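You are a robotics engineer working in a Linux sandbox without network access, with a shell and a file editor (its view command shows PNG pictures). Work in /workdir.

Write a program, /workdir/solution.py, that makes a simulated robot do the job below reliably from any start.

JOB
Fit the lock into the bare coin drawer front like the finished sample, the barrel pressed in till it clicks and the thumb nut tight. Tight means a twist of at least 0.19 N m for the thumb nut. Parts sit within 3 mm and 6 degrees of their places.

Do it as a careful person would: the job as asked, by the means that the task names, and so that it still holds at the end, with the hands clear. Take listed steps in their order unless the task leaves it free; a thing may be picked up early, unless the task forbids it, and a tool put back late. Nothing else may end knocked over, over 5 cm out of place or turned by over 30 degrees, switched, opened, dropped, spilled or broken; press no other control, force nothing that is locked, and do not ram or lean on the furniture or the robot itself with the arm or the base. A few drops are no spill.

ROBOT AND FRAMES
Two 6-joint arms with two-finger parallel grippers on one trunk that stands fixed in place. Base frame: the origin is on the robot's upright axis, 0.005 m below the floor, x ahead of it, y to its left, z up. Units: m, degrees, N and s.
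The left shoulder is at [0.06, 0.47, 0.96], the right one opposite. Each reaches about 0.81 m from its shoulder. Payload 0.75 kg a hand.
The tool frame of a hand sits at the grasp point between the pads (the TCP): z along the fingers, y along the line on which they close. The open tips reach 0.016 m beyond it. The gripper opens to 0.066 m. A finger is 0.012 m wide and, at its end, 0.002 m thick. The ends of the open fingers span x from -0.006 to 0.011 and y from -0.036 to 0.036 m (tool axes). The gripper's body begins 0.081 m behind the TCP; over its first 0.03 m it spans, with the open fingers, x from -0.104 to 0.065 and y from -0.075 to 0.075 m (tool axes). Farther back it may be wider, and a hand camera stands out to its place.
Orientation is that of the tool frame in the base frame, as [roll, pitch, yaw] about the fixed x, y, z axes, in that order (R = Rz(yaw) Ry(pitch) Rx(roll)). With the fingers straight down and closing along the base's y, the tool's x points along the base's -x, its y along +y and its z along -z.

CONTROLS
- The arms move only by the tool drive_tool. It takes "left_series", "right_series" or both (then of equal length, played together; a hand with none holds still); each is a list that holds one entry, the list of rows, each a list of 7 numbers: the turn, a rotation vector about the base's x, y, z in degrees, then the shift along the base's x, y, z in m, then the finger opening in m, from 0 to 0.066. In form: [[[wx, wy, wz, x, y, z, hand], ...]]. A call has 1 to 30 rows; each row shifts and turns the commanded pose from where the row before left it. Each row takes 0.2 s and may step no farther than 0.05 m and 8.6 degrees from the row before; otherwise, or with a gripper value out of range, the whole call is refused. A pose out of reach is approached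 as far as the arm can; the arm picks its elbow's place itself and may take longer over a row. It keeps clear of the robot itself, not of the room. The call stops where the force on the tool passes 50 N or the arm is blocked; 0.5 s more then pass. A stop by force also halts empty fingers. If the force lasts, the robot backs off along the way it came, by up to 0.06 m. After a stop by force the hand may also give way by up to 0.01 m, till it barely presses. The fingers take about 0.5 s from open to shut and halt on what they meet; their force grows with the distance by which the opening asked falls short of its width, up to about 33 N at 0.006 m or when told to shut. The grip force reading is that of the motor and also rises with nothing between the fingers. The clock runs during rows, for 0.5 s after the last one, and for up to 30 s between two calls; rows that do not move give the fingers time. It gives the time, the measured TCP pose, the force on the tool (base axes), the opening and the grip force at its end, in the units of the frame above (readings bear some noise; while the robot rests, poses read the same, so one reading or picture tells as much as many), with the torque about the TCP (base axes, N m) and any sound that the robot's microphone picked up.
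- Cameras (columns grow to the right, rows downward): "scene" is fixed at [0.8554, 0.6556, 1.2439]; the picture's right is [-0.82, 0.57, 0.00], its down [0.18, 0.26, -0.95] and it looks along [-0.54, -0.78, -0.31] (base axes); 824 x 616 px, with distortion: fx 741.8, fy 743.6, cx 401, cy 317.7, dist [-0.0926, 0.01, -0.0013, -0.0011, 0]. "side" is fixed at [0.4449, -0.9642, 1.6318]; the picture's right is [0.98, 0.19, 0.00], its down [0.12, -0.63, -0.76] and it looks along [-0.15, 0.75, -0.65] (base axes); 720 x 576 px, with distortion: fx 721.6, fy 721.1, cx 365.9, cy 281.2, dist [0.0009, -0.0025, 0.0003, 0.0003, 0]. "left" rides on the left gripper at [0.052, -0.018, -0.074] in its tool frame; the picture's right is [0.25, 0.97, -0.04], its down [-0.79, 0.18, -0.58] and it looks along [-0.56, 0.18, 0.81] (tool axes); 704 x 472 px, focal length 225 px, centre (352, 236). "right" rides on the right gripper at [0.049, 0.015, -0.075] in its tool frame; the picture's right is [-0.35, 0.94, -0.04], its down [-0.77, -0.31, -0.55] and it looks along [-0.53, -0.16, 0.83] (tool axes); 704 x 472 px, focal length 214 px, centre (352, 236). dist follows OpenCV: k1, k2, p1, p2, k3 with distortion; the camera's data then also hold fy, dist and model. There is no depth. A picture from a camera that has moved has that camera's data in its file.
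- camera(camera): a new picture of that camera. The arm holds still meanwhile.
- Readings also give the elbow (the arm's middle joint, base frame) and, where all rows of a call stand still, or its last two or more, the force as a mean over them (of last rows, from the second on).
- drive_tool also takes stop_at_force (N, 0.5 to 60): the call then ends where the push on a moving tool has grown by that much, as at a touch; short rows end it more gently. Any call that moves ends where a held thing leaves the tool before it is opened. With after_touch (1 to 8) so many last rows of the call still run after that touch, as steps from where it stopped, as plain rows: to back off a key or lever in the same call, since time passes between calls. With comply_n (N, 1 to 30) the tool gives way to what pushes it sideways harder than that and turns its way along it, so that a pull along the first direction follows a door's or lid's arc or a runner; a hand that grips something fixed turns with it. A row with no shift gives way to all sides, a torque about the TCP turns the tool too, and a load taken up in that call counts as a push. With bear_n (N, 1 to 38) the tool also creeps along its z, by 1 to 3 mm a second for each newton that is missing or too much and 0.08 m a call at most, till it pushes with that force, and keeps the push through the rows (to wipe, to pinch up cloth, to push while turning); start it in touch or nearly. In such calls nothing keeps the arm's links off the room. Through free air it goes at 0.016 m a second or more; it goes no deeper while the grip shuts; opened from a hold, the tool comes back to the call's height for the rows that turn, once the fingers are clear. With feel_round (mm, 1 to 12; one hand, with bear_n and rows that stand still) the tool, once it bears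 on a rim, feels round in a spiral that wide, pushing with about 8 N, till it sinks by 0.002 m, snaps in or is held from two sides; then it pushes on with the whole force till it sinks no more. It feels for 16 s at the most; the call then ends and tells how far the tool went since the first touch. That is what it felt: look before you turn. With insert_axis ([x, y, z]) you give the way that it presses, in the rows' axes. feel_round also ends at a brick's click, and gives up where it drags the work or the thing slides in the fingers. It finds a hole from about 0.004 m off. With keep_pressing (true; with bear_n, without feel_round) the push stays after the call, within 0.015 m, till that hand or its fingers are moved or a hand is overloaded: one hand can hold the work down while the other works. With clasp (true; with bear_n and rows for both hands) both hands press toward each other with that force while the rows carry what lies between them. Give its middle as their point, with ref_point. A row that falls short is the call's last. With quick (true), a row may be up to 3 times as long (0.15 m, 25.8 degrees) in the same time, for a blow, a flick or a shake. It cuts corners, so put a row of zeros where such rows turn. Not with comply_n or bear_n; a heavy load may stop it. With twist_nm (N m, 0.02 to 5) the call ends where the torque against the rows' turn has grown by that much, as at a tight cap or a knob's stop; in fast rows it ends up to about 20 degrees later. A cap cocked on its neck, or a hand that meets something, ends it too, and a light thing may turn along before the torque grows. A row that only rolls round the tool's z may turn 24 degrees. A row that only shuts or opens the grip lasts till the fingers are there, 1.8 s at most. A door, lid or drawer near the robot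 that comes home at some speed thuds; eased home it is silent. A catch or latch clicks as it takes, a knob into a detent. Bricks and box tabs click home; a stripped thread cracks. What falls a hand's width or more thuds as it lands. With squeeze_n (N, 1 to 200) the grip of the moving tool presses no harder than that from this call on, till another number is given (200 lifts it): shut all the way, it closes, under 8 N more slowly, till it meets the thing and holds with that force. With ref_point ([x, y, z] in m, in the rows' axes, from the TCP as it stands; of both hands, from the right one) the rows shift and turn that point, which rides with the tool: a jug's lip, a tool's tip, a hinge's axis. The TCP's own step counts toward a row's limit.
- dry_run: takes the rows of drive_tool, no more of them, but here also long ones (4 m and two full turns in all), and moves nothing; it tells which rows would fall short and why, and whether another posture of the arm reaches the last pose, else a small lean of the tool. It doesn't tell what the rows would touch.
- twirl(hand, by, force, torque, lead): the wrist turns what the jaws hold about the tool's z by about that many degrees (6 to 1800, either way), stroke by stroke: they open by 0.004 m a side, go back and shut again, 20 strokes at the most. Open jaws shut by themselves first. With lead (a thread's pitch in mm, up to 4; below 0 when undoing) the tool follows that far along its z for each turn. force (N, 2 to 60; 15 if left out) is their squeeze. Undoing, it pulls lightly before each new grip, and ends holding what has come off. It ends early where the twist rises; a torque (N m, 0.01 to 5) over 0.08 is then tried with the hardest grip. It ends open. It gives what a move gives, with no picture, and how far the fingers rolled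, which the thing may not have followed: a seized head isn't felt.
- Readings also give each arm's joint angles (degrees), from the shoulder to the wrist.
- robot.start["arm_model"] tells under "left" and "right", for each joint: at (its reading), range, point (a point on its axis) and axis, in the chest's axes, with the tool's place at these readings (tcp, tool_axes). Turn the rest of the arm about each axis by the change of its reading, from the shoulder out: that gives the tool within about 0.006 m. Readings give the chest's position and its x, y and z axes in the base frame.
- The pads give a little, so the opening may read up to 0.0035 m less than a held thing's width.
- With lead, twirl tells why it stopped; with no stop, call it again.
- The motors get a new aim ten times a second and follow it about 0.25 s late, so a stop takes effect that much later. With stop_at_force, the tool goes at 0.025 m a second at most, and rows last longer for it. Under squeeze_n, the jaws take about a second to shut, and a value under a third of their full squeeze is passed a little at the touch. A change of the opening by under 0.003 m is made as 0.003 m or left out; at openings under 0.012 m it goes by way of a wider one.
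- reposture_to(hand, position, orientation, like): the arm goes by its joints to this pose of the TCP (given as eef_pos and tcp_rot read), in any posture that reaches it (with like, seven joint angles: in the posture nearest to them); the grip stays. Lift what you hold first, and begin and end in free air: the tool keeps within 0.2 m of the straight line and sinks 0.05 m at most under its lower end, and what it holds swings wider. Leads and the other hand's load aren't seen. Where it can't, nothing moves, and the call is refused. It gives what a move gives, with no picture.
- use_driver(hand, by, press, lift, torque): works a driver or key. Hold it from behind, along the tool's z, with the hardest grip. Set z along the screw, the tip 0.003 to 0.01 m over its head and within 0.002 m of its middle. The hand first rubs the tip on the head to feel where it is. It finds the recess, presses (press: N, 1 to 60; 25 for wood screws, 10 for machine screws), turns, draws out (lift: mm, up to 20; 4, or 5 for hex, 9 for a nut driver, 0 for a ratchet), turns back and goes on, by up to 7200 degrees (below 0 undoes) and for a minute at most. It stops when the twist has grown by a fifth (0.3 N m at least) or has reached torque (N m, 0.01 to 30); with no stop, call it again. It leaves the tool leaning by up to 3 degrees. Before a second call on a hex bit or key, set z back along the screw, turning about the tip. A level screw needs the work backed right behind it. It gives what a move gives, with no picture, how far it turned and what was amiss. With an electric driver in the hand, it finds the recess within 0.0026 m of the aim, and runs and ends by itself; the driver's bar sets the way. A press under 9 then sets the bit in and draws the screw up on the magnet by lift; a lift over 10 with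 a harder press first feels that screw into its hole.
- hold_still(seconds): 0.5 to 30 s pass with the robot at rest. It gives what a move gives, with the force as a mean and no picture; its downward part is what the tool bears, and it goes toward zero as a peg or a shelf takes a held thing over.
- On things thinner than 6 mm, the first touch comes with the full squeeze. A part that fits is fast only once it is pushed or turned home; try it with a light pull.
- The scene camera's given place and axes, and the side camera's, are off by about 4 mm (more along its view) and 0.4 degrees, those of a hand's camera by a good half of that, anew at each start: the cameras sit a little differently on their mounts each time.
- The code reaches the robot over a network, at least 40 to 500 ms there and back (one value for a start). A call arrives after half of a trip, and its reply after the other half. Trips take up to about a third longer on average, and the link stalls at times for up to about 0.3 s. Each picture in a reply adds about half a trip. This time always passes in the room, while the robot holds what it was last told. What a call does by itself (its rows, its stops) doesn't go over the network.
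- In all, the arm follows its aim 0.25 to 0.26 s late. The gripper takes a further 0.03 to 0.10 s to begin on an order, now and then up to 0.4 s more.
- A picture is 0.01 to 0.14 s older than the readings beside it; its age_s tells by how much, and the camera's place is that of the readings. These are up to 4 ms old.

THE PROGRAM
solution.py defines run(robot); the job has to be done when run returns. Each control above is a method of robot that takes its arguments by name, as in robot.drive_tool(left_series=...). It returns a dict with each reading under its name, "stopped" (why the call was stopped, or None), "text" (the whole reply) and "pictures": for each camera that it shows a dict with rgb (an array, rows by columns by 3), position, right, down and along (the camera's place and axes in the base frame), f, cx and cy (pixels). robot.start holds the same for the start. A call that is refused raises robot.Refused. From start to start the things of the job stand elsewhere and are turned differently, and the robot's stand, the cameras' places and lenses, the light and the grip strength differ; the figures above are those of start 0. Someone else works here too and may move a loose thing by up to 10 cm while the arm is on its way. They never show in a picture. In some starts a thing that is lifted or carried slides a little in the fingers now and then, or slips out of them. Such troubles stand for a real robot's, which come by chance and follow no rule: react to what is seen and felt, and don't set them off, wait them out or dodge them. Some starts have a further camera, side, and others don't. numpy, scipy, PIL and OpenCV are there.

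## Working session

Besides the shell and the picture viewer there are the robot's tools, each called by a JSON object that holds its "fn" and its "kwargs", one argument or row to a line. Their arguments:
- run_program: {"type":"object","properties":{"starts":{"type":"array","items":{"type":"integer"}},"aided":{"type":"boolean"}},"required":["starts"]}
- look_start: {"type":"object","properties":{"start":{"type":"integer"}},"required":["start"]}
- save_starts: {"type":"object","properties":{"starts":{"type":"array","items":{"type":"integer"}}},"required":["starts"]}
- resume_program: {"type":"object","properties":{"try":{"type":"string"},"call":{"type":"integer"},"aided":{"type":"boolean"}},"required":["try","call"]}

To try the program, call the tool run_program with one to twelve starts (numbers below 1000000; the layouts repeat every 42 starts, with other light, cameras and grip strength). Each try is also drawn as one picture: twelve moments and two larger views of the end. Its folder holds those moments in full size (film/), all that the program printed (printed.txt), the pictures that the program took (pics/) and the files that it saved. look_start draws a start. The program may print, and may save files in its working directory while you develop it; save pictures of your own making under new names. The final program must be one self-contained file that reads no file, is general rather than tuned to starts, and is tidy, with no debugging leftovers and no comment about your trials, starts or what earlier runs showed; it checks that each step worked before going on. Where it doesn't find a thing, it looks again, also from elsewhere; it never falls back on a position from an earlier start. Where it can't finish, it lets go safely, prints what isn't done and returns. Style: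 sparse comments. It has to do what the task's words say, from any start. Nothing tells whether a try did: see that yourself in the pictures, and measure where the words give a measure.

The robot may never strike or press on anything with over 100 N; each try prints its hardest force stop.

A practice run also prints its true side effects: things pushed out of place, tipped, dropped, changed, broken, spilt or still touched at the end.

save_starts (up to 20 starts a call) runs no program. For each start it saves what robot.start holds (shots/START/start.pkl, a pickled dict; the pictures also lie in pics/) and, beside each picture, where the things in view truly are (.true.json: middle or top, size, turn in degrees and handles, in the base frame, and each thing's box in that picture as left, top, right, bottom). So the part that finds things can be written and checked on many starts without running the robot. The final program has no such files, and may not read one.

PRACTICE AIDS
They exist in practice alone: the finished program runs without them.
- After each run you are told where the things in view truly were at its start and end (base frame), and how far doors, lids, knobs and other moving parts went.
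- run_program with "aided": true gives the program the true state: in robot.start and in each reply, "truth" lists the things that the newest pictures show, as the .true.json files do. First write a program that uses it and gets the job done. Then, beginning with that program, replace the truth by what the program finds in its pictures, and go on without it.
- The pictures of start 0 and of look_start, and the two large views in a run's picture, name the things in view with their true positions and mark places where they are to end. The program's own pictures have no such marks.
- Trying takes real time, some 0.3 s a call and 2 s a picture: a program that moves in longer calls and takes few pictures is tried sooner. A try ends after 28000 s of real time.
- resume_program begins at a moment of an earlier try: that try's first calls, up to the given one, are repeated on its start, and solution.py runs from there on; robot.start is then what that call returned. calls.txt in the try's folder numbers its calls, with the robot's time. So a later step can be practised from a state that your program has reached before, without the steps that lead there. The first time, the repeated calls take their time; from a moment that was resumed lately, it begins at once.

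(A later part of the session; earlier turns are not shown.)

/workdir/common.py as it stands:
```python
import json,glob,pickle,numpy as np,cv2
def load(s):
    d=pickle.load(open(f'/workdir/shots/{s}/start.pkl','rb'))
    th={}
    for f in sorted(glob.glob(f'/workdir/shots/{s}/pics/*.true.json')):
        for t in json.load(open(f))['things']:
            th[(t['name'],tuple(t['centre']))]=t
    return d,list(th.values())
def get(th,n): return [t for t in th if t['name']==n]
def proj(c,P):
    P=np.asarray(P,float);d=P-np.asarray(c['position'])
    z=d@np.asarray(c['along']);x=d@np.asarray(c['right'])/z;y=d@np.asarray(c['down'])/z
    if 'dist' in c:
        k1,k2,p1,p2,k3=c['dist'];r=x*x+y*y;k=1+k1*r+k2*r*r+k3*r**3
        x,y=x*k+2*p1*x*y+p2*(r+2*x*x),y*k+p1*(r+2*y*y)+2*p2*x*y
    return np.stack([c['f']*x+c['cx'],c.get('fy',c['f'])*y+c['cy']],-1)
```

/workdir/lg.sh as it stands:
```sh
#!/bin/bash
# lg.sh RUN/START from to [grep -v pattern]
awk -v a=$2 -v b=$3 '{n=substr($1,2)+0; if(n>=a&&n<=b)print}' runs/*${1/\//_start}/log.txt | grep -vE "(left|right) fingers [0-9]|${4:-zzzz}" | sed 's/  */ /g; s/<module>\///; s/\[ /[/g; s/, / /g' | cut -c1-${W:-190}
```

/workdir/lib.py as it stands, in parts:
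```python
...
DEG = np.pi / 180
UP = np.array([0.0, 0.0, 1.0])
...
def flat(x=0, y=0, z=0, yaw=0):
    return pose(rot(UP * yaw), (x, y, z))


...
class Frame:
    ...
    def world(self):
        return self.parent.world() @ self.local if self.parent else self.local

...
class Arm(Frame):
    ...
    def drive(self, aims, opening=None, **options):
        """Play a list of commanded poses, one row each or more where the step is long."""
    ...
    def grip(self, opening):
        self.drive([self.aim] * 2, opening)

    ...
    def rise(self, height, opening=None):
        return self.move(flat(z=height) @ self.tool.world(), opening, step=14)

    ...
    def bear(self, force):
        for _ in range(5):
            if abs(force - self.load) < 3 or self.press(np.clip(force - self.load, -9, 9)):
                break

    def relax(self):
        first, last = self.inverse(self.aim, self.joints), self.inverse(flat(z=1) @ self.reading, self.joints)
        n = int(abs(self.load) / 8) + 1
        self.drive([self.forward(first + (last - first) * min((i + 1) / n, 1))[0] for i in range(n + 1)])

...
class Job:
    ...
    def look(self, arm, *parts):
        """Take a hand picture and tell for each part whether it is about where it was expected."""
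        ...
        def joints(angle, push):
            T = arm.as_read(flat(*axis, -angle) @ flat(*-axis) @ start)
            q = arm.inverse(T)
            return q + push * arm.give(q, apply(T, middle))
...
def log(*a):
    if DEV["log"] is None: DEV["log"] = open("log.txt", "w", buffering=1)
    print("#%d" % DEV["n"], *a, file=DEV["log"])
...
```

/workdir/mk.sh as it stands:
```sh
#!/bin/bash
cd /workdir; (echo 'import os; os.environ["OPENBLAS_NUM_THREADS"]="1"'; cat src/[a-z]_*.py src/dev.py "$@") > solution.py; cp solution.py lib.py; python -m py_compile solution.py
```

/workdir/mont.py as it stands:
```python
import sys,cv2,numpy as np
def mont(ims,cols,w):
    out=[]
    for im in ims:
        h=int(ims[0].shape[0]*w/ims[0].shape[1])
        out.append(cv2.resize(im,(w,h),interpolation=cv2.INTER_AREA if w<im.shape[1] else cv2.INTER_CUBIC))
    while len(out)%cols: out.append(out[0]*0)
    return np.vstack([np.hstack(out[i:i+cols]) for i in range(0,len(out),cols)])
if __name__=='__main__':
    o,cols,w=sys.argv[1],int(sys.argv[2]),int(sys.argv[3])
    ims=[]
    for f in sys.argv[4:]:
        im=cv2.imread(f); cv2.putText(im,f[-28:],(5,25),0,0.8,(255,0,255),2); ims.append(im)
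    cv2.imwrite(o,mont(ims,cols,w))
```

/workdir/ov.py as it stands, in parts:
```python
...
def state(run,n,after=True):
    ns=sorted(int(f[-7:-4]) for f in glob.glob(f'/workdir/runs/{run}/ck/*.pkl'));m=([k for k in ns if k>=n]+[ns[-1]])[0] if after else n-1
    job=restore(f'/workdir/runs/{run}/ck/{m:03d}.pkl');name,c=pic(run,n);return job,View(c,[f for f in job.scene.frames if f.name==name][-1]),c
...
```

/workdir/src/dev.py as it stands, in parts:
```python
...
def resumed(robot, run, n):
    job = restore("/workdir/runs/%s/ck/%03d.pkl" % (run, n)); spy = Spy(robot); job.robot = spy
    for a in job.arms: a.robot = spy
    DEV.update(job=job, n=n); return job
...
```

View /workdir/runs/020_start14/film.png

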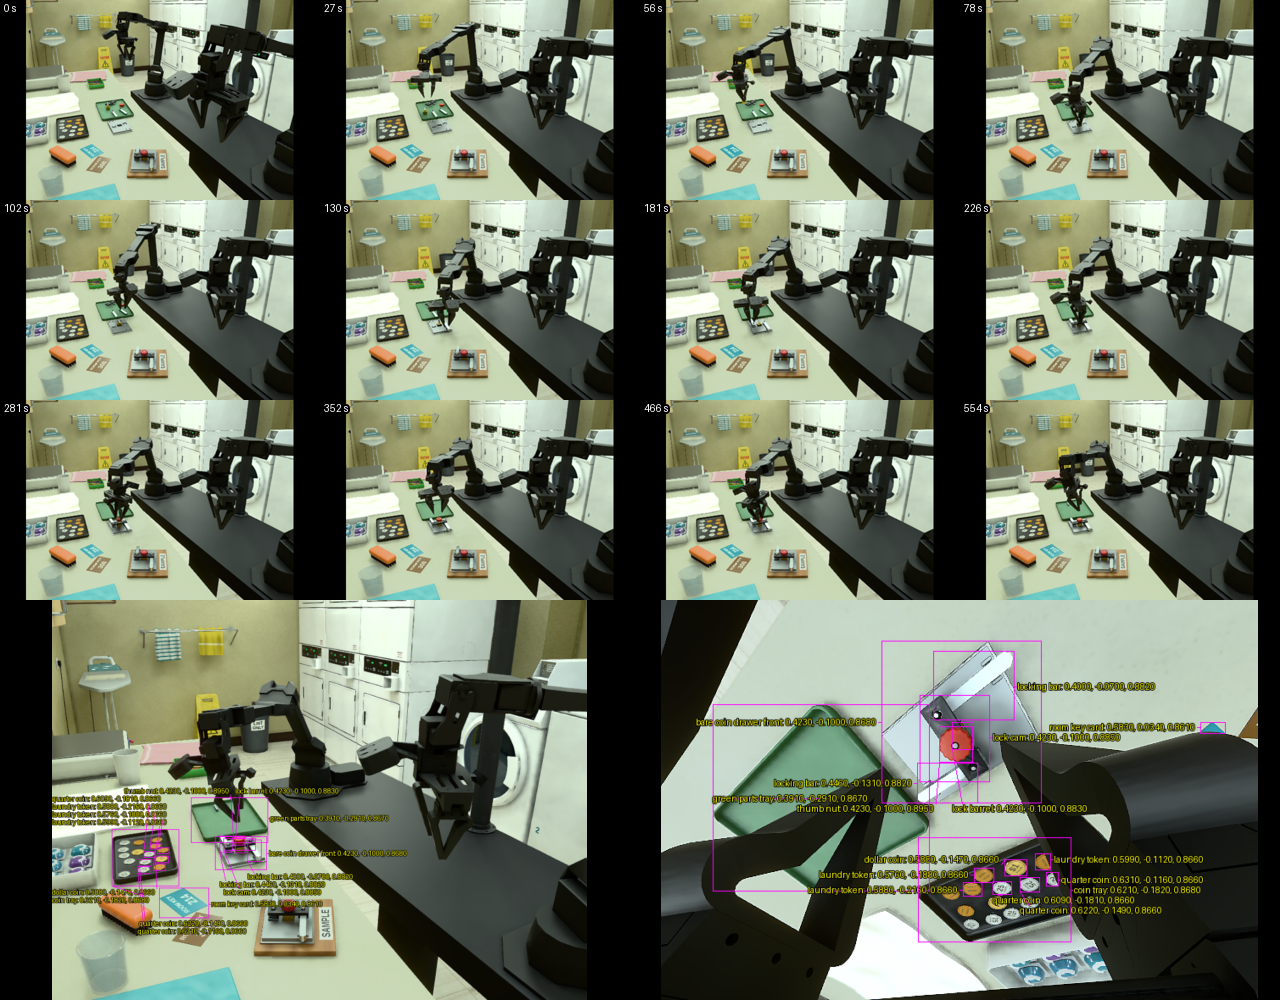

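```bash
cd /workdir && grep TRUE runs/020_start14/log.txt | sed 's/  */ /g' | cut -c1-150; W=150 ./lg.sh 020/14 425 450 | tail -48
```

```text
#250 TRUE front [427.0 -97.0 868.0] -94 mb nut [427.0 -97.0 900.0] -71 cam -94/0 barrel -4/0
#276 TRUE front [425.0 -98.0 868.0] -94 mb nut [426.0 -98.0 899.0] -23 cam -94/1 barrel -4/1
#303 TRUE front [425.0 -98.0 868.0] -94 mb nut [426.0 -98.0 898.0] 25 cam -94/2 barrel -4/2
#335 TRUE front [ 424.0 -100.0 868.0] -94 mb nut [426.0 -99.0 898.0] 73 cam -94/2 barrel -5/4
#367 TRUE front [ 424.0 -100.0 868.0] -94 mb nut [426.0 -99.0 897.0] 122 cam -94/3 barrel -6/4
#395 TRUE front [ 424.0 -100.0 868.0] -94 mb nut [425.0 -99.0 896.0] 171 cam -94/2 barrel -6/4
#423 TRUE front [424.0 -99.0 868.0] -94 mb nut [426.0 -99.0 895.0] -140 cam -94/2 barrel -6/4
#441 TRUE front [424.0 -99.0 868.0] -94 mb nut [424.0 -99.0 895.0] -2 cam -96/1 barrel -8/1
#450 TRUE front [ 423.0 -100.0 868.0] -94 mb nut [ 423.0 -100.0 895.0] -6 cam -95/2 barrel -7/2
#425 guide/nudge t527 [424.9 -98.0 922.7] lag [-0.0 0.2 10.2] F [9.9 10.3 0.1] M 0.03 w35.9 g0
#426 guide/nudge t528 [426.2 -98.4 920.7] lag [-0.9 0.6 9.2] F [8.8 10.1 0.6] M -0.01 w35.9 g0
#427 guide/nudge t528 [426.4 -98.5 920.3] lag [-1.5 1.1 6.6] F [0.1 0.6 -1.8] M 0.01 w35.9 g0
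#428 guide/nudge t529 [426.3 -98.8 918.7] lag [-1.9 1.9 5.2] F [5.9 6.3 1.3] M 0.01 w35.9 g0
#429 guide/nudge t530 [425.8 -98.3 918.7] lag [-1.9 2.0 2.2] F [-1.3 -3.5 0.2] M -0.05 w35.9 g0
#430 guide/nudge t531 [425.6 -98.9 917.0] lag [-1.8 3.0 0.9] F [-9.2 -9.8 -2.0] M 0.01 w35.9 g0
#431 guide/nudge t532 [425.6 -97.6 915.6] lag [-1.8 2.4 0.8] F [-8.8 -9.1 -1.4] M -0.02 w35.9 g0
#432 reach_for/grip t533 [425.8 -97.5 915.7] lag [-2.0 2.3 0.7] F [-10.1 -10.0 -0.2] M 0.02 w22.4 g33
#432 >> stroke right
#433 bear/press t534 [425.7 -97.6 915.6] lag [-3.9 0.9 -6.8] F [3.0 1.5 11.1] M 0.05 w22.4 g33
#434 tighten/stroke t535 [425.8 -97.6 915.6] lag [-4.0 1.1 -6.8] F [-2.9 -3.7 6.0] M 0.03 w22.4 g33
#435 tighten/stroke t537 [425.5 -97.4 915.5] lag [-3.9 0.8 -7.4] F [-1.5 -3.1 5.0] M 0.0 w22.4 g33
#436 tighten/stroke t538 [425.3 -97.2 915.3] lag [-4.0 0.3 -8.9] F [-6.0 -7.1 5.6] M 0.03 w22.4 g33
#437 tighten/stroke t540 [425.3 -97.0 914.9] lag [-3.9 0.0 -8.8] F [-4.9 -6.5 6.9] M 0.02 w22.4 g33
#438 tighten/stroke t541 [425.5 -96.9 914.6] lag [-3.8 -0.1 -8.2] F [1.4 0.9 6.7] M 0.03 w22.4 g33
#439 tighten/stroke t543 [425.6 -96.7 914.3] lag [-4.1 -0.8 -9.0] F [7.6 7.2 13.2] M 0.07 w22.4 g33
#440 tighten/stroke t544 [425.5 -96.8 914.2] lag [-3.5 -0.3 -6.8] F [7.7 6.1 11.7] M 0.29 w22.4 g33
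#440 << stroke right True cpu 0.1
#441 see right front 0.42/0.43 d [-0.3 -0.4 0.2] [1.5 -0.7 1.0] k0.929
#441 see right nut 0.20/0.33 d [-0.3 0.0 0.0] [-2.1 1.5 -2.3] k0.929
#441 rel nut [0.9 0.1 30.3 -0.5 1.0 -44.4]
#441 TRUE front [424.0 -99.0 868.0] -94 mb nut [424.0 -99.0 895.0] -2 cam -96/1 barrel -8/1
#441 >> stroke right
#442 bear/press t545 [425.5 -96.8 914.2] lag [-4.0 -2.6 -14.0] F [-3.1 -3.4 12.3] M 0.18 w22.4 g33
#443 tighten/stroke t546 [425.5 -96.8 914.2] lag [-4.0 -2.8 -14.1] F [1.0 0.3 14.3] M 0.27 w22.4 g33
#444 tighten/stroke t547 [425.5 -96.8 914.2] lag [-4.0 -3.2 -14.7] F [5.9 5.4 14.9] M 0.27 w22.4 g33
#445 tighten/stroke t548 [425.4 -96.8 914.1] lag [-4.0 -3.8 -15.8] F [2.1 1.6 14.6] M 0.35 w22.4 g33
#445 << stroke right True cpu 0.0
#446 tighten/relax t549 [425.2 -98.1 914.1] lag [0.2 1.3 1.0] F [-8.7 -8.9 0.2] M -0.04 w22.4 g33
#447 tighten/grip t551 [425.2 -98.0 914.1] lag [0.2 1.2 1.0] F [2.4 3.1 1.1] M -0.03 w35.4 g0
#448 rise/move t552 [425.5 -98.3 944.3] lag [-0.6 0.0 0.8] F [-11.5 -11.3 -3.1] M -0.02 w35.4 g0
#449 rise/move t554 [425.3 -97.9 972.5] lag [-0.0 -0.6 -0.2] F [-12.6 -11.4 -5.1] M -0.04 w60.4 g0
#450 see right front 0.44/0.44 d [0.1 0.1 -0.3] [-1.4 0.2 0.7] k0.929
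#450 see right barrel 0.28/0.41 d [1.1 0.5 -0.0] [0.1 -0.4 -0.1] k0.929
#450 see right bar 0.64/0.71 d [0.6 0.4 0.2] [-0.9 -0.1 -3.0] k0.929
#450 see right bar 0.63/0.65 d [0.3 0.1 0.4] [0.5 0.1 0.5] k0.929
#450 see right cam 0.44/0.57 d [-3.5 2.4 -1.6] [0.2 -0.8 -1.1] k0.929
#450 see right nut 0.51/0.52 d [0.9 0.2 -0.7] [0.4 -0.5 -0.6] k0.929
#450 rel barrel [0.6 -0.6 4.4 1.1 0.5 -0.5]
#450 rel bar [30.3 26.3 8.9 0.7 0.4 -0.0]
#450 rel bar [-30.9 -27.5 12.1 0.0 -0.0 179.8]
#450 rel cam [-0.4 -0.6 22.7 -3.5 2.2 -91.7]
#450 rel nut [0.8 -0.5 29.3 0.3 1.1 -45.1]
#450 TRUE front [423.0 -100.0 868.0] -94 mb nut [423.0 -100.0 895.0] -6 cam -95/2 barrel -7/2
#450 << tighten cpu 4.7
```

```bash
cd /workdir && grep TRUE runs/020_start7/log.txt | sed 's/  */ /g' | cut -c1-150; W=150 ./lg.sh 020/7 528 550 | tail -40; cat runs/020_start7/printed.txt | head; ls runs/020_start7
```

```text
#293 TRUE front [467.0 -13.0 862.0] -70 mb nut [467.0 -14.0 895.0] 108 cam -71/1 barrel -71/1
#308 TRUE front [459.0 -21.0 862.0] -73 mb nut [458.0 -20.0 895.0] -13 cam -74/3 barrel -75/3
#329 TRUE front [457.0 -25.0 862.0] -73 mb nut [457.0 -23.0 894.0] -131 cam -74/2 barrel -75/2
#346 TRUE front [447.0 -29.0 862.0] -78 mb nut [449.0 -28.0 894.0] 100 cam -79/2 barrel -80/4
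#364 TRUE front [440.0 -34.0 862.0] -78 mb nut [442.0 -34.0 894.0] -21 cam -79/1 barrel -80/2
#381 TRUE front [437.0 -40.0 862.0] -81 mb nut [437.0 -36.0 894.0] -150 cam -82/6 barrel -82/6
#402 TRUE front [434.0 -42.0 862.0] -81 mb nut [437.0 -40.0 893.0] 74 cam -82/3 barrel -82/5
#422 TRUE front [431.0 -46.0 862.0] -82 mb nut [431.0 -45.0 893.0] -78 cam -83/3 barrel -83/3
#441 TRUE front [427.0 -49.0 862.0] -83 mb nut [428.0 -47.0 893.0] 131 cam -84/5 barrel -84/5
#465 TRUE front [423.0 -52.0 862.0] -83 mb nut [424.0 -51.0 891.0] -179 cam -84/2 barrel -85/3
#491 TRUE front [420.0 -54.0 862.0] -84 mb nut [423.0 -52.0 891.0] -130 cam -84/4 barrel -84/6
#536 TRUE front [419.0 -54.0 862.0] -84 mb nut [420.0 -51.0 890.0] -56 cam -85/6 barrel -85/6
#550 TRUE front [419.0 -54.0 862.0] -84 mb nut [420.0 -51.0 890.0] -72 cam -85/5 barrel -85/5
#529 tighten/stroke t696 [420.2 -46.9 904.7] lag [-0.9 -2.5 -9.5] F [5.7 6.3 8.8] M 0.03 w23.7 g33
#530 tighten/stroke t697 [420.0 -46.9 904.6] lag [-0.9 -2.6 -10.1] F [10.4 11.4 10.0] M 0.06 w23.7 g33
#531 tighten/stroke t698 [420.1 -46.9 904.6] lag [-1.2 -2.8 -10.9] F [10.3 10.6 12.0] M 0.07 w23.7 g33
#532 tighten/stroke t699 [420.1 -46.9 904.6] lag [-1.0 -2.7 -10.1] F [9.2 11.5 10.9] M 0.07 w23.7 g33
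#533 tighten/stroke t700 [420.2 -47.0 904.7] lag [-1.1 -2.6 -10.2] F [-7.1 -8.4 1.9] M 0.07 w23.7 g33
#534 tighten/stroke t701 [420.4 -47.1 904.6] lag [-2.0 -2.9 -13.1] F [9.0 10.3 10.9] M 0.11 w23.7 g33
#535 tighten/stroke t702 [420.3 -47.1 904.6] lag [-1.9 -2.9 -13.0] F [-3.6 -5.3 5.6] M 0.13 w23.7 g33
#535 << stroke right True cpu 0.3
#536 see right front 0.44/0.43 d [-0.3 -1.6 -0.5] [-1.2 -0.1 0.3] k0.976
#536 see right nut 0.23/0.40 d [-1.0 -1.7 0.4] [-3.0 1.0 -2.4] k0.976
#536 rel nut [2.1 -0.1 28.8 -3.5 -2.3 -107.6]
#536 TRUE front [419.0 -54.0 862.0] -84 mb nut [420.0 -51.0 890.0] -56 cam -85/6 barrel -85/6
#536 >> stroke right
#537 bear/press t704 [420.3 -47.3 904.6] lag [-3.7 -5.4 -25.3] F [-4.6 -5.7 13.5] M 0.07 w23.7 g33
#538 tighten/stroke t705 [420.3 -47.3 904.5] lag [-3.6 -5.5 -25.3] F [-2.1 -2.6 13.9] M 0.11 w23.7 g33
#539 tighten/stroke t706 [420.3 -47.3 904.5] lag [-3.6 -5.6 -25.6] F [0.1 -0.2 16.2] M 0.09 w23.7 g33
#540 tighten/stroke t707 [420.3 -47.3 904.5] lag [-3.3 -5.4 -24.7] F [-2.5 -3.3 13.5] M 0.08 w23.7 g33
#541 tighten/stroke t708 [420.3 -47.3 904.5] lag [-3.3 -5.5 -25.2] F [-3.0 -3.7 14.3] M 0.08 w23.7 g32
#542 tighten/stroke t708 [420.2 -47.4 904.5] lag [-3.0 -5.5 -25.0] F [0.2 0.1 17.4] M 0.12 w23.7 g33
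#543 tighten/stroke t710 [420.4 -47.5 904.3] lag [-2.9 -5.0 -23.0] F [-1.2 -1.6 15.1] M 0.12 w23.7 g33
#544 tighten/stroke t710 [420.4 -47.5 904.3] lag [-2.7 -5.0 -22.7] F [7.1 8.5 17.7] M 0.09 w23.7 g33
#545 tighten/stroke t711 [420.4 -47.6 904.3] lag [-2.6 -5.0 -22.3] F [7.0 7.8 18.2] M 0.07 w23.7 g33
#545 << stroke right False cpu 0.1
#546 tighten/relax t713 [420.9 -48.1 905.1] lag [-0.5 0.5 0.2] F [-11.3 -14.1 -0.2] M -0.01 w23.7 g33
#547 tighten/grip t714 [419.6 -46.4 905.1] lag [0.8 -1.2 0.2] F [5.6 6.5 1.2] M -0.01 w36.8 g0
#548 rise/move t716 [418.7 -44.4 940.7] lag [1.1 -1.8 -4.6] F [-11.9 -12.5 -3.2] M -0.01 w36.8 g0
#549 rise/move t717 [415.1 -47.3 972.0] lag [-0.1 -1.3 -3.3] F [-9.3 -10.4 -4.0] M -0.01 w59.8 g0
#550 see right front 0.44/0.44 d [-0.3 -0.3 -0.2] [0.5 -0.9 1.4] k0.977
#550 see right barrel 0.24/0.54 d [-1.5 -0.4 -0.2] [1.0 2.2 -1.3] k0.977
#550 see right bar 0.55/0.65 d [-1.0 0.5 -0.1] [-0.5 0.7 -3.6] k0.977
#550 see right bar 0.59/0.62 d [0.6 0.1 -0.1] [0.5 -0.8 0.5] k0.977
#550 see right cam 0.51/0.64 d [4.3 1.3 0.5] [0.7 -0.0 -0.9] k0.977
#550 see right nut 0.50/0.53 d [0.8 0.8 -0.4] [0.4 -0.7 -0.4] k0.977
#550 rel barrel [2.7 -0.3 4.2 -0.2 0.9 -91.9]
#550 rel bar [31.1 27.2 8.6 -0.5 0.5 0.2]
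#550 rel bar [-30.9 -27.4 12.1 0.1 -0.1 -179.8]
#550 rel cam [0.2 0.3 22.7 4.4 1.2 90.0]
#550 rel nut [1.5 -0.5 28.1 -3.0 -1.3 -107.9]
#550 TRUE front [419.0 -54.0 862.0] -84 mb nut [420.0 -51.0 890.0] -72 cam -85/5 barrel -85/5
#550 << tighten cpu 6.3
calls.txt
ck
dump.pkl
film
film.png
log.txt
pics
printed.txt
solution.py
```

```bash
cd /workdir
W=140 ./lg.sh 020/5 40 83 "nudge" | head -60; ls runs/020_start5/ck/*.pic | head -24 | xargs -n1 basename | tr '\n' ' '
```

```text
#40 reach_for/grip t62 [521.9 -203.6 880.2] lag [-0.7 -0.2 -3.7] F [2.3 1.7 5.1] M -0.04 w19.2 g33
#41 rise/move t64 [519.3 -204.4 934.8] lag [1.8 1.1 17.8] F [1.0 0.1 -6.8] M -0.01 w19.2 g33
#41 << pick right barrel True [526.9 -212.2 906.3] 27 cpu 0.5
#41 >> set_down right barrel
#42 travel/move t67 [416.9 28.1 947.4] lag [-1.6 1.2 1.2] F [-10.2 -16.3 -3.6] M 0.04 w19.2 g33
#43 see right barrel 0.54/0.55 d [-0.1 0.1 0.2] [0.7 -0.3 0.1] k1.003
#46 let_go/relax t74 [416.8 29.4 877.6] lag [-0.9 -0.9 1.2] F [6.7 9.9 4.2] M -0.03 w19.2 g33
#47 let_go/grip t75 [415.9 27.1 871.4] lag [-0.0 1.4 7.4] F [5.7 9.1 0.7] M -0.05 w25.2 g0
#48 rise/move t76 [414.3 24.1 893.4] lag [1.2 3.0 21.0] F [0.1 1.8 -5.6] M 0.02 w25.2 g0
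#49 rise/move t78 [415.3 25.2 899.6] lag [0.2 1.9 14.8] F [3.3 5.2 -2.9] M -0.01 w25.2 g0
#50 rise/move t80 [415.9 25.2 933.0] lag [-1.0 -0.1 14.6] F [1.5 0.8 -5.7] M 0.04 w60.0 g0
#51 see right barrel 0.54/0.54 d [-0.2 0.0 -0.3] [2.2 0.4 1.1] k1.002
#51 << set_down right barrel [428.6 24.6 848.9] 45 cpu 0.4
#51 >> plan barrel
#51 << plan barrel [428.6 24.6 848.9] 45 cpu 0.0
#51 >> pick left barrel
#52 rise/move t81 [417.3 26.5 944.3] lag [-1.5 -1.3 9.4] F [-2.9 -3.4 -3.3] M -0.02 w60.0 g0
#53 park/move t84 [289.9 -364.1 1087.9] lag [-3.6 -3.6 -12.0] F [6.1 2.8 2.5] M 0.0 w60.0 g0
#54 travel/move t88 [433.9 25.8 959.7] lag [-1.8 0.0 1.6] F [-12.0 15.5 -4.1] M 0.0 w60.0 g0
#55 see left barrel 0.54/0.61 d [0.6 0.5 1.8] [-5.9 18.6 -1.0] k1.001
#56 pick/move t90 [417.6 34.6 909.9] lag [-1.3 -0.1 13.0] F [11.7 -15.4 0.6] M -0.01 w32.0 g0
#57 pick/move t92 [416.0 34.0 915.7] lag [0.3 0.5 14.2] F [11.9 -15.8 1.3] M -0.02 w32.0 g0
#70 see left barrel 0.71/0.70 d [-0.2 -0.4 0.2] [-0.4 0.4 -0.3] k1.002
#75 reach_for/grip t109 [416.3 32.7 877.7] lag [0.1 0.3 -1.3] F [3.5 -4.3 4.2] M 0.02 w19.2 g34
#76 rise/move t111 [415.5 34.1 935.2] lag [0.9 -1.0 19.2] F [-0.3 0.9 -5.7] M 0.01 w4.4 g33
#77 rise/move t113 [415.8 33.9 939.2] lag [0.6 -0.8 15.2] F [1.9 -3.5 -5.1] M -0.04 w4.4 g33
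#78 still_held/grip t114 [416.2 32.9 944.5] lag [-0.1 0.6 9.7] F [9.9 -13.1 1.0] M -0.03 w66.0 g0
#79 >> search barrel left
#79 >> find barrel
#79 << find barrel False [414.9 33.6 848.6] 0 cpu 0.4
#80 travel/move t117 [409.6 40.9 1043.4] lag [-1.4 2.1 -3.0] F [-11.9 14.4 -6.9] M 0.01 w66.0 g0
#81 >> find barrel
#81 << find barrel False [414.9 33.6 848.6] 0 cpu 0.1
#83 >> find barrel
#83 see scene barrel 0.45 d [0.0 -0.0 -6.0] [-1.5 -0.5 -0.1] k1.002
#83 see side barrel 0.16 --
#83 << find barrel True [402.0 53.3 848.6] 30 cpu 0.8
#83 << search barrel left [402.0 53.3 848.6] 30 cpu 1.4
#83 << pick left barrel False [402.0 53.3 848.6] 30 cpu 2.0
#83 >> plan barrel
#83 << plan barrel [402.0 53.3 848.6] 30 cpu 0.0
#83 >> pick left barrel
003.pic 006.pic 010.pic 013.pic 018.pic 026.pic 029.pic 034.pic 043.pic 051.pic 055.pic 070.pic 079.pic 081.pic 082.pic 083.pic 085.pic 091.pic 101.pic 1020.pic 1040.pic 1062.pic 1066.pic 1073.pic 
```

```bash
cd /workdir && cat ov.py; python ov.py -z 020/5 70 79 85 101; python -c "
from PIL import Image; print(Image.open('tmp/a.png').size)"
```

```text
"""ov.py RUN call call ... : overlays of the filter's state after each picture"""
import sys,glob,json
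from lib import *
from mont import mont
def pic(run,n):
    p=f'/workdir/runs/{run}/ck/{n:03d}.pic'
    if os.path.exists(p): name,c=pickle.load(open(p,'rb'));c['rgb']=cv2.imdecode(c['rgb'],1);return name,c
    i=[int(l.split()[0]) for l in open(f'runs/{run}/calls.txt') if 'camera' in l].index(n)
    f=sorted(glob.glob(f'/workdir/runs/{run}/pics/*.png'))[4+i];c=json.load(open(f[:-3]+'json'));c['rgb']=cv2.imread(f)[...,::-1];return f.split('_')[-1][:-4],c
def state(run,n,after=True):
    ns=sorted(int(f[-7:-4]) for f in glob.glob(f'/workdir/runs/{run}/ck/*.pkl'));m=([k for k in ns if k>=n]+[ns[-1]])[0] if after else n-1
    job=restore(f'/workdir/runs/{run}/ck/{m:03d}.pkl');name,c=pic(run,n);return job,View(c,[f for f in job.scene.frames if f.name==name][-1]),c
def draw(job,v,c,box=(200,70,300,200),s=2):
    o=cv2.warpAffine(c['rgb'][...,::-1],np.array([[s,0,-s*box[0]],[0,s,-s*box[1]]],float),(int(box[2]*s),int(box[3]*s)),flags=cv2.INTER_CUBIC)
    for f in job.scene.frames:
        if f.shape and f.parent:
            T=job.scene.predict(v,f)[0];e=v.outline(f.shape,T,job.scene.occluders(v,f))[0]
            for p in (v.project(apply(T,e[:,:3]))-box[:2])*s: cv2.circle(o,tuple((p*16).astype(int)),16,(255,0,255) if f.name=='front' else (255,200,0),-1,cv2.LINE_AA,4)
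    return o
if __name__=='__main__':
    a=sys.argv[1:];kw={};cols=3
    if a[0]=='-f': a=a[1:];kw=dict(box=(0,0,704,472),s=1);cols=2
    if a[0]=='-z': a=a[1:];kw=dict(box=(270,130,165,130),s=4);cols=2
    run=glob.glob('runs/*'+a[0].replace('/','_start'))[0][5:];ims=[]
    for n in map(int,a[1:]):
        o=draw(*state(run,n),**kw);cv2.putText(o,str(n),(5,22),0,.7,(0,0,255),2);ims.append(o)
    cv2.imwrite('tmp/a.png',mont(ims,min(cols,len(ims)),ims[0].shape[1]))
(1320, 1040)
```

View /workdir/tmp/a.png

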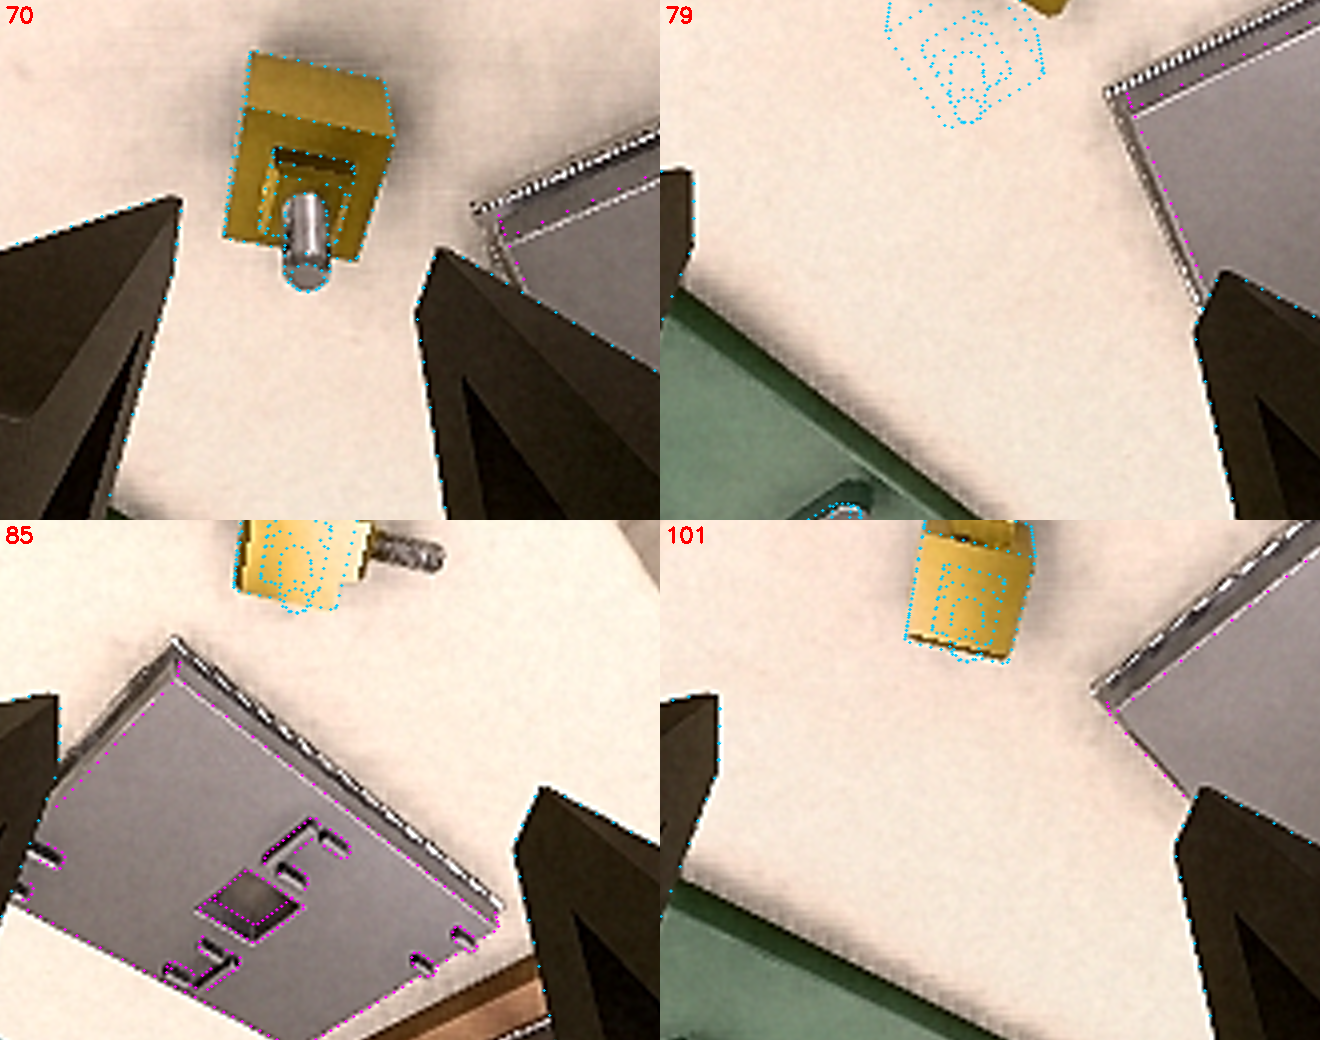

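```bash
cd /workdir
cat dp.py; python - <<'E'
from common import load
import collections
c=collections.Counter()
for s in range(46):
    d,th=load(s)
    for t in th or []:
        if t['name'] in('lock barrel','locking bar','lock cam','thumb nut'): c[t['name'],round(t.get('tilt',0))]+=1
print(c)
E
W=100 ./lg.sh 020/14 256 274 | grep -v see | cut -d' ' -f2,4-14
```

```text
from lib import *
import glob
from common import load
def dump(r):
    f=open(glob.glob('runs/*'+r.replace('/','_start'))[0]+'/dump.pkl','rb');o=[]
    while True:
        try: o.append(pickle.load(f))
        except EOFError: return o
def torques(a,h,r):
    T=a.tool_reading(r);q=a.inverse(T,np.radians(r[h+'_joint angles'])[a.JOINTS]);tw=a.forward(q)[1]
    F=np.array(r[h+'_contact_force']);M=np.array(r[h+'_moment'])*1000
    return q,tw.T@np.r_[M+np.cross(T[:3,3],F),F]/1000
Counter({('locking bar', 0): 82, ('lock cam', 0): 41, ('lock barrel', 0): 41, ('thumb nut', 0): 41})
guide/nudge [426.1 -94.8 918.5] lag [-1.0 -0.4 7.2] F [8.3 9.2 0.9]
reach_for/grip [425.8 -95.3 917.5] lag [-0.7 0.1 8.2] F [10.6 10.9 3.2]
>> right
bear/press [425.8 -95.2 917.4] lag [-3.6 -1.8 -2.9] F [9.1 9.8 9.4]
tighten/stroke [425.7 -94.9 917.2] lag [-3.3 -1.8 -2.7] F [8.8 7.4 11.1]
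tighten/stroke [425.5 -95.0 917.0] lag [-2.7 -1.5 -2.0] F [3.7 3.4 5.5]
tighten/stroke [426.0 -94.5 916.9] lag [-3.4 -2.5 -4.4] F [2.9 2.3 7.0]
tighten/stroke [426.4 -94.3 916.7] lag [-3.9 -3.0 -5.4] F [5.0 5.4 8.5]
tighten/stroke [426.9 -94.4 916.7] lag [-4.5 -3.2 -6.1] F [9.8 8.7 11.0]
tighten/stroke [426.9 -94.9 916.9] lag [-4.5 -2.8 -6.0] F [6.0 6.7 8.6]
tighten/stroke [426.4 -95.8 916.8] lag [-4.5 -2.2 -6.7] F [-3.5 -4.4 3.8]
tighten/stroke [425.8 -96.6 916.7] lag [-4.9 -1.9 -8.8] F [-3.3 -4.4 4.5]
tighten/stroke [425.3 -96.7 916.6] lag [-5.2 -2.0 -10.4] F [-4.1 -5.3 6.0]
tighten/stroke [425.3 -96.5 916.4] lag [-5.4 -2.2 -10.6] F [-1.2 -2.9 8.5]
<< right False cpu 0.2
tighten/relax [425.7 -96.3 916.5] lag [-0.4 -0.2 0.9] F [-8.3 -8.4 0.3]
tighten/grip [425.8 -96.3 916.5] lag [-0.5 -0.2 0.9] F [3.1 3.1 1.0]
rise/move [427.2 -96.7 947.2] lag [-1.6 0.1 0.3] F [-9.9 -10.8 -3.6]
take_nut/move [426.0 -95.2 931.6] lag [-0.0 -0.2 13.4] F [8.2 10.0 -0.9]
take_nut/move [426.1 -94.5 929.9] lag [-0.1 -0.9 15.1] F [11.7 12.7 0.5]
take_nut/move [424.7 -94.4 935.4] lag [1.3 -1.0 16.6] F [9.6 10.1 -0.5]
```

```bash
cd /workdir && cat > nt.py <<'E'
"""nt.py RUN/START: estimated vs true nut offset (base axes) at each look while tightening, and in-tool position"""
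import re,sys,glob
from lib import *
from ov import state
run=glob.glob('runs/*'+sys.argv[1].replace('/','_start'))[0][5:]
for l in open(f'runs/{run}/log.txt'):
    if 'TRUE' in l:
        n=int(l.split()[0][1:]);v=[np.array(x.split(),float) for x in re.findall(r'\[([^\]]*)\]',l)]
        if len(v)<2: continue
        j,view,c=state(run,n);a=[a for a in j.arms if a.camera is view.camera][0]
        e=(j.nut.world()-j.front.world())[:3,3];t=v[1]-v[0]+UP*(8.25-7)*j.scene.scale
        R=a.tool.world()[:3,:3]
        print(n,'roll%4.0f'%(a.joints[5]/DEG),'est',e,'true',t,'err in tool',(e-t)@R,l.split('barrel')[-1].strip())
print(a.wrist)
E
python nt.py 020/14; python nt.py 020/7;python ov.py -z 020/14 395 441 450 250
```

```text
Traceback (most recent call last):
  File "/workdir/nt.py", line 3, in <module>
    from lib import *
  File "/workdir/lib.py", line 12, in <module>
    from scipy.ndimage import maximum_filter1d
  File "/workdir/nt.py", line 10, in <module>
    j,view,c=state(run,n);a=[a for a in j.arms if a.camera is view.camera][0]
             ~~~~~^^^^^^^
  File "/workdir/ov.py", line 12, in state
    job=restore(f'/workdir/runs/{run}/ck/{m:03d}.pkl');name,c=pic(run,n);return job,View(c,[f for f in job.scene.frames if f.name==name][-1]),c
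        ^^^^^^^
NameError: name 'restore' is not defined
Traceback (most recent call last):
  File "/workdir/nt.py", line 3, in <module>
    from lib import *
  File "/workdir/lib.py", line 12, in <module>
    from scipy.ndimage import maximum_filter1d
  File "/workdir/nt.py", line 10, in <module>
    j,view,c=state(run,n);a=[a for a in j.arms if a.camera is view.camera][0]
             ~~~~~^^^^^^^
  File "/workdir/ov.py", line 12, in state
    job=restore(f'/workdir/runs/{run}/ck/{m:03d}.pkl');name,c=pic(run,n);return job,View(c,[f for f in job.scene.frames if f.name==name][-1]),c
        ^^^^^^^
NameError: name 'restore' is not defined
Traceback (most recent call last):
  File "/workdir/ov.py", line 3, in <module>
    from lib import *
  File "/workdir/lib.py", line 12, in <module>
    from scipy.ndimage import maximum_filter1d
  File "/workdir/nt.py", line 5, in <module>
    run=glob.glob('runs/*'+sys.argv[1].replace('/','_start'))[0][5:]
        ~~~~~~~~~~~~~~~~~~~~~~~~~~~~~~~~~~~~~~~~~~~~~~~~~~~~~^^^
IndexError: list index out of range
```

View /workdir/tmp/a.png

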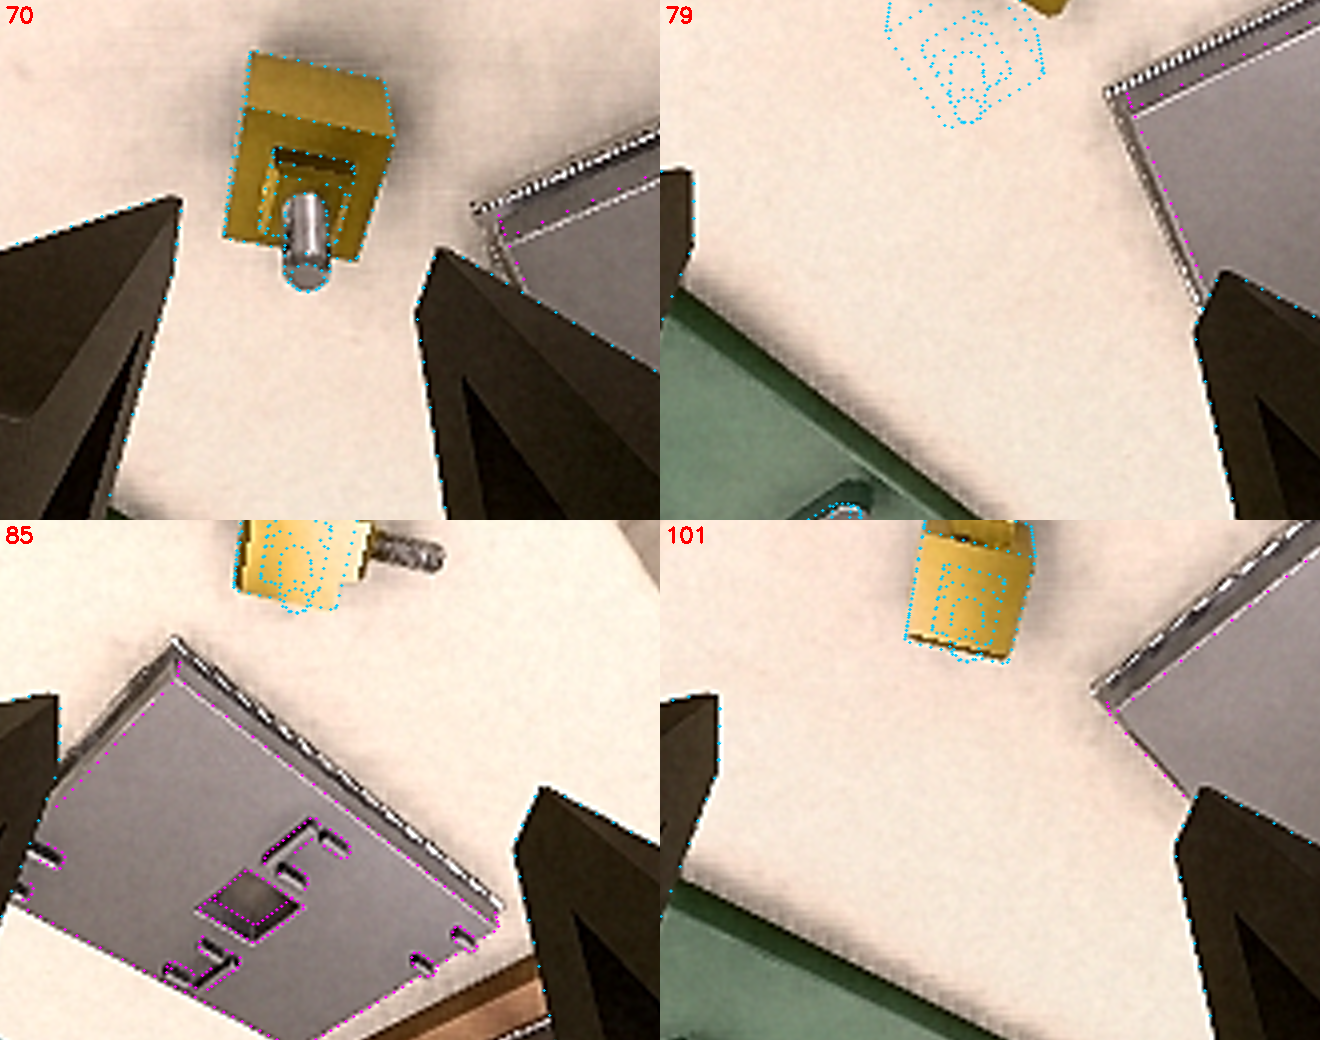

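```bash
cd /workdir && mv nt.py nutoff.py; rm -rf __pycache__/nt.*; (python nutoff.py 020/14; python nutoff.py 020/7) 2>&1 | tail -26
```

```text
250 roll-154 est [ 0.0  0.2 33.1] true [ 0.0  0.0 33.2] err in tool [ 0.1 -0.2  0.1] -4/0
276 roll-154 est [ 1.2  0.5 33.5] true [ 1.0  0.0 32.2] err in tool [ 0.4 -0.4 -1.3] -4/1
303 roll-154 est [ 1.7  0.6 32.8] true [ 1.0  0.0 31.2] err in tool [ 0.9 -0.3 -1.7] -4/2
335 roll-154 est [ 2.3  0.6 31.9] true [ 2.0  1.0 31.2] err in tool [ 0.2  0.5 -0.7] -5/4
367 roll-154 est [ 2.6  0.9 31.2] true [ 2.0  1.0 30.2] err in tool [ 0.5  0.3 -1.1] -6/4
395 roll-154 est [ 2.5  1.0 30.8] true [ 1.0  1.0 29.2] err in tool [ 1.4  0.5 -1.7] -6/4
423 roll-154 est [ 2.5  1.1 30.4] true [ 2.0  0.0 28.2] err in tool [ 0.9 -0.8 -2.2] -6/4
441 roll  67 est [-0.0  0.8 28.2] true [ 0.0  0.0 28.2] err in tool [ 0.3  0.7 -0.0] -8/1
450 roll  71 est [-0.0  0.8 27.8] true [ 0.0  0.0 28.2] err in tool [0.3 0.7 0.3] -7/2
[  -0.0    0.1 -199.6]
293 roll -68 est [-0.3 -0.1 34.3] true [ 0.0 -1.0 34.2] err in tool [-0.9  0.1  0.4] -71/1
308 roll -70 est [-0.4  1.0 34.4] true [-1.0  1.0 34.2] err in tool [ 0.1 -0.6 -0.2] -75/3
329 roll -73 est [ 0.1  0.9 33.8] true [ 0.0  2.0 33.2] err in tool [ 0.7  0.4 -1.0] -75/2
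346 roll -66 est [ 1.0  0.8 33.2] true [ 2.0  1.0 33.2] err in tool [-0.1  1.0  0.1] -80/4
364 roll -72 est [ 0.9  0.5 32.9] true [ 2.0  0.0 33.2] err in tool [-0.8  0.8  0.5] -80/2
381 roll -74 est [-0.1  2.2 34.0] true [ 0.0  4.0 33.2] err in tool [ 1.3  0.9 -1.1] -82/6
402 roll -79 est [ 1.2  0.2 32.9] true [ 3.0  2.0 32.2] err in tool [ 0.4  2.6 -0.7] -82/5
422 roll -78 est [ 0.0 -0.1 32.5] true [ 0.0  1.0 32.2] err in tool [ 0.9  0.6 -0.4] -83/3
441 roll-156 est [ 0.1  0.7 31.6] true [ 1.0  2.0 32.2] err in tool [-1.4  0.8  0.6] -84/5
465 roll-156 est [ 1.6 -0.7 30.9] true [ 1.0  1.0 30.2] err in tool [-0.2  1.7 -0.6] -85/3
491 roll-156 est [ 2.6 -0.1 30.6] true [ 3.0  2.0 30.2] err in tool [-1.2  1.7 -0.4] -84/6
536 roll 126 est [-0.0  2.1 28.1] true [ 1.0  3.0 29.2] err in tool [-0.6 -1.1  1.2] -85/6
550 roll 142 est [-0.0  2.1 27.8] true [ 1.0  3.0 29.2] err in tool [-1.0 -0.8  1.6] -85/5
[  -0.1   -0.3 -199.8]
```

```bash
cd /workdir && cat > x6.py <<'E'
def run(robot):
    j=resumed(robot,'020_start14',445);a=j.arms[1]
    a.bear(28);o=[]
    for i in range(36):
        a.drive([a.aim@flat(yaw=3*DEG)]);o.append('%.2f'%a.torque)
        if i%9==8:
            j.look(a,j.front);log('TQ',*o,'load %.0f'%a.load,a.sounds);o=[]
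        if any('crack' in s for s in a.sounds): log('TQ',*o,a.sounds);break
    a.relax();a.grip(40);a.rise(40)
E
./mk.sh x6.py; ls runs/020_start14/ck/44*
```

```text
runs/020_start14/ck/440.pkl
runs/020_start14/ck/441.pic
runs/020_start14/ck/441.pkl
runs/020_start14/ck/449.pkl
```

```bash
cd /workdir && sed -i 's/,445)/,441)/' x6.py && ./mk.sh x6.py && sed -n '440,442p' runs/020_start14/calls.txt | cut -c1-100
```

```text
440 544.0 s drive_tool
441 544.1 s camera
442 545.4 s drive_tool
```

{"fn": "resume_program", "kwargs": {
  "try": "020_start14",
  "call": 441,
  "aided": true
}}

```text
start 14: the program ran to its end; ended at 581 s after 45 calls; force stops 0; side effects: none; picture: runs/021_start14/film.png
truly, at the start (base frame, m): bare coin drawer front middle [0.426, -0.097, 0.868], turned -94.0 degrees; locking bar middle [0.361, -0.23, 0.874], turned 99.0 degrees; locking bar middle [0.409, -0.221, 0.874], turned 89.0 degrees; lock cam middle [0.384, -0.362, 0.875], turned -60.0 degrees; lock barrel middle [0.417, -0.303, 0.883], turned -20.0 degrees; thumb nut middle [0.338, -0.312, 0.871], turned -113.0 degrees; green parts tray middle [0.391, -0.292, 0.867], turned -95.0 degrees; lock sample middle [0.426, 0.202, 0.887], turned -117.0 degrees; laundry token middle [0.579, -0.246, 0.866], turned 95.0 degrees; laundry token middle [0.588, -0.216, 0.866], turned -119.0 degrees; laundry token middle [0.576, -0.188, 0.866], turned 101.0 degrees; laundry token middle [0.62, -0.253, 0.866], turned -50.0 degrees; dollar coin middle [0.588, -0.147, 0.866], turned 116.0 degrees; quarter coin middle [0.609, -0.181, 0.866], turned 131.0 degrees; dollar coin middle [0.63, -0.204, 0.866], turned -87.0 degrees; coin tray middle [0.621, -0.182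, 0.868], turned 85.0 degrees
truly, at the end (base frame, m): bare coin drawer front middle [0.423, -0.1, 0.868], turned -113.0 degrees; locking bar middle [0.411, -0.063, 0.882], turned 67.0 degrees; locking bar middle [0.435, -0.137, 0.882], turned -113.0 degrees; lock cam middle [0.423, -0.1, 0.885], turned -114.0 degrees; lock barrel middle [0.423, -0.1, 0.883], turned -26.0 degrees; thumb nut middle [0.423, -0.1, 0.894], turned -83.0 degrees; dollar coin middle [0.588, -0.147, 0.866], turned 116.0 degrees; laundry token middle [0.599, -0.112, 0.866], turned 173.0 degrees; laundry token middle [0.576, -0.188, 0.866], turned 101.0 degrees; green parts tray middle [0.391, -0.291, 0.867], turned -95.0 degrees; laundry token middle [0.588, -0.216, 0.866], turned -119.0 degrees; quarter coin middle [0.609, -0.181, 0.866], turned 131.0 degrees; quarter coin middle [0.622, -0.149, 0.866], turned 8.0 degrees; quarter coin middle [0.631, -0.116, 0.866], turned 93.0 degrees; room key card middle [0.583, 0.034, 0.861], turned -72.0 degrees; coin tray middle [0.621, -0.182, 0.868], turned 85.0 degrees
```

```bash
cd /workdir && grep -E "TQ|TRUE" runs/021*/log.txt | cut -c1-170
```

```text
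#453 TRUE  front [424.0 -99.0 868.0] -95 mb nut [424.0 -99.0 894.0] -25 cam -97/1 barrel -9/1
#453 TQ 0.28 0.31 0.35 0.40 0.34 0.42 0.44 0.45 0.47 load 30 ['heard: snap']
#463 TRUE  front [424.0 -99.0 868.0] -95 mb nut [424.0 -99.0 894.0] -48 cam -98/1 barrel -9/1
#463 TQ 0.53 0.55 0.60 0.60 0.65 0.67 0.74 0.74 0.72 load 24 ['heard: snap']
#473 TRUE  front [423.0 -99.0 868.0] -103 mb nut [424.0 -98.0 894.0] -69 cam -106/0 barrel -17/0
#473 TQ 0.73 0.74 0.82 0.82 0.84 0.85 0.80 0.81 0.80 load 25 ['heard: snap']
#483 TRUE  front [ 423.0 -100.0  868.0] -113 mb nut [ 423.0 -100.0  894.0] -84 cam -116/0 barrel -28/0
#483 TQ 0.83 0.79 0.83 0.83 0.75 0.81 0.76 0.74 0.70 load 23 ['heard: snap']
```

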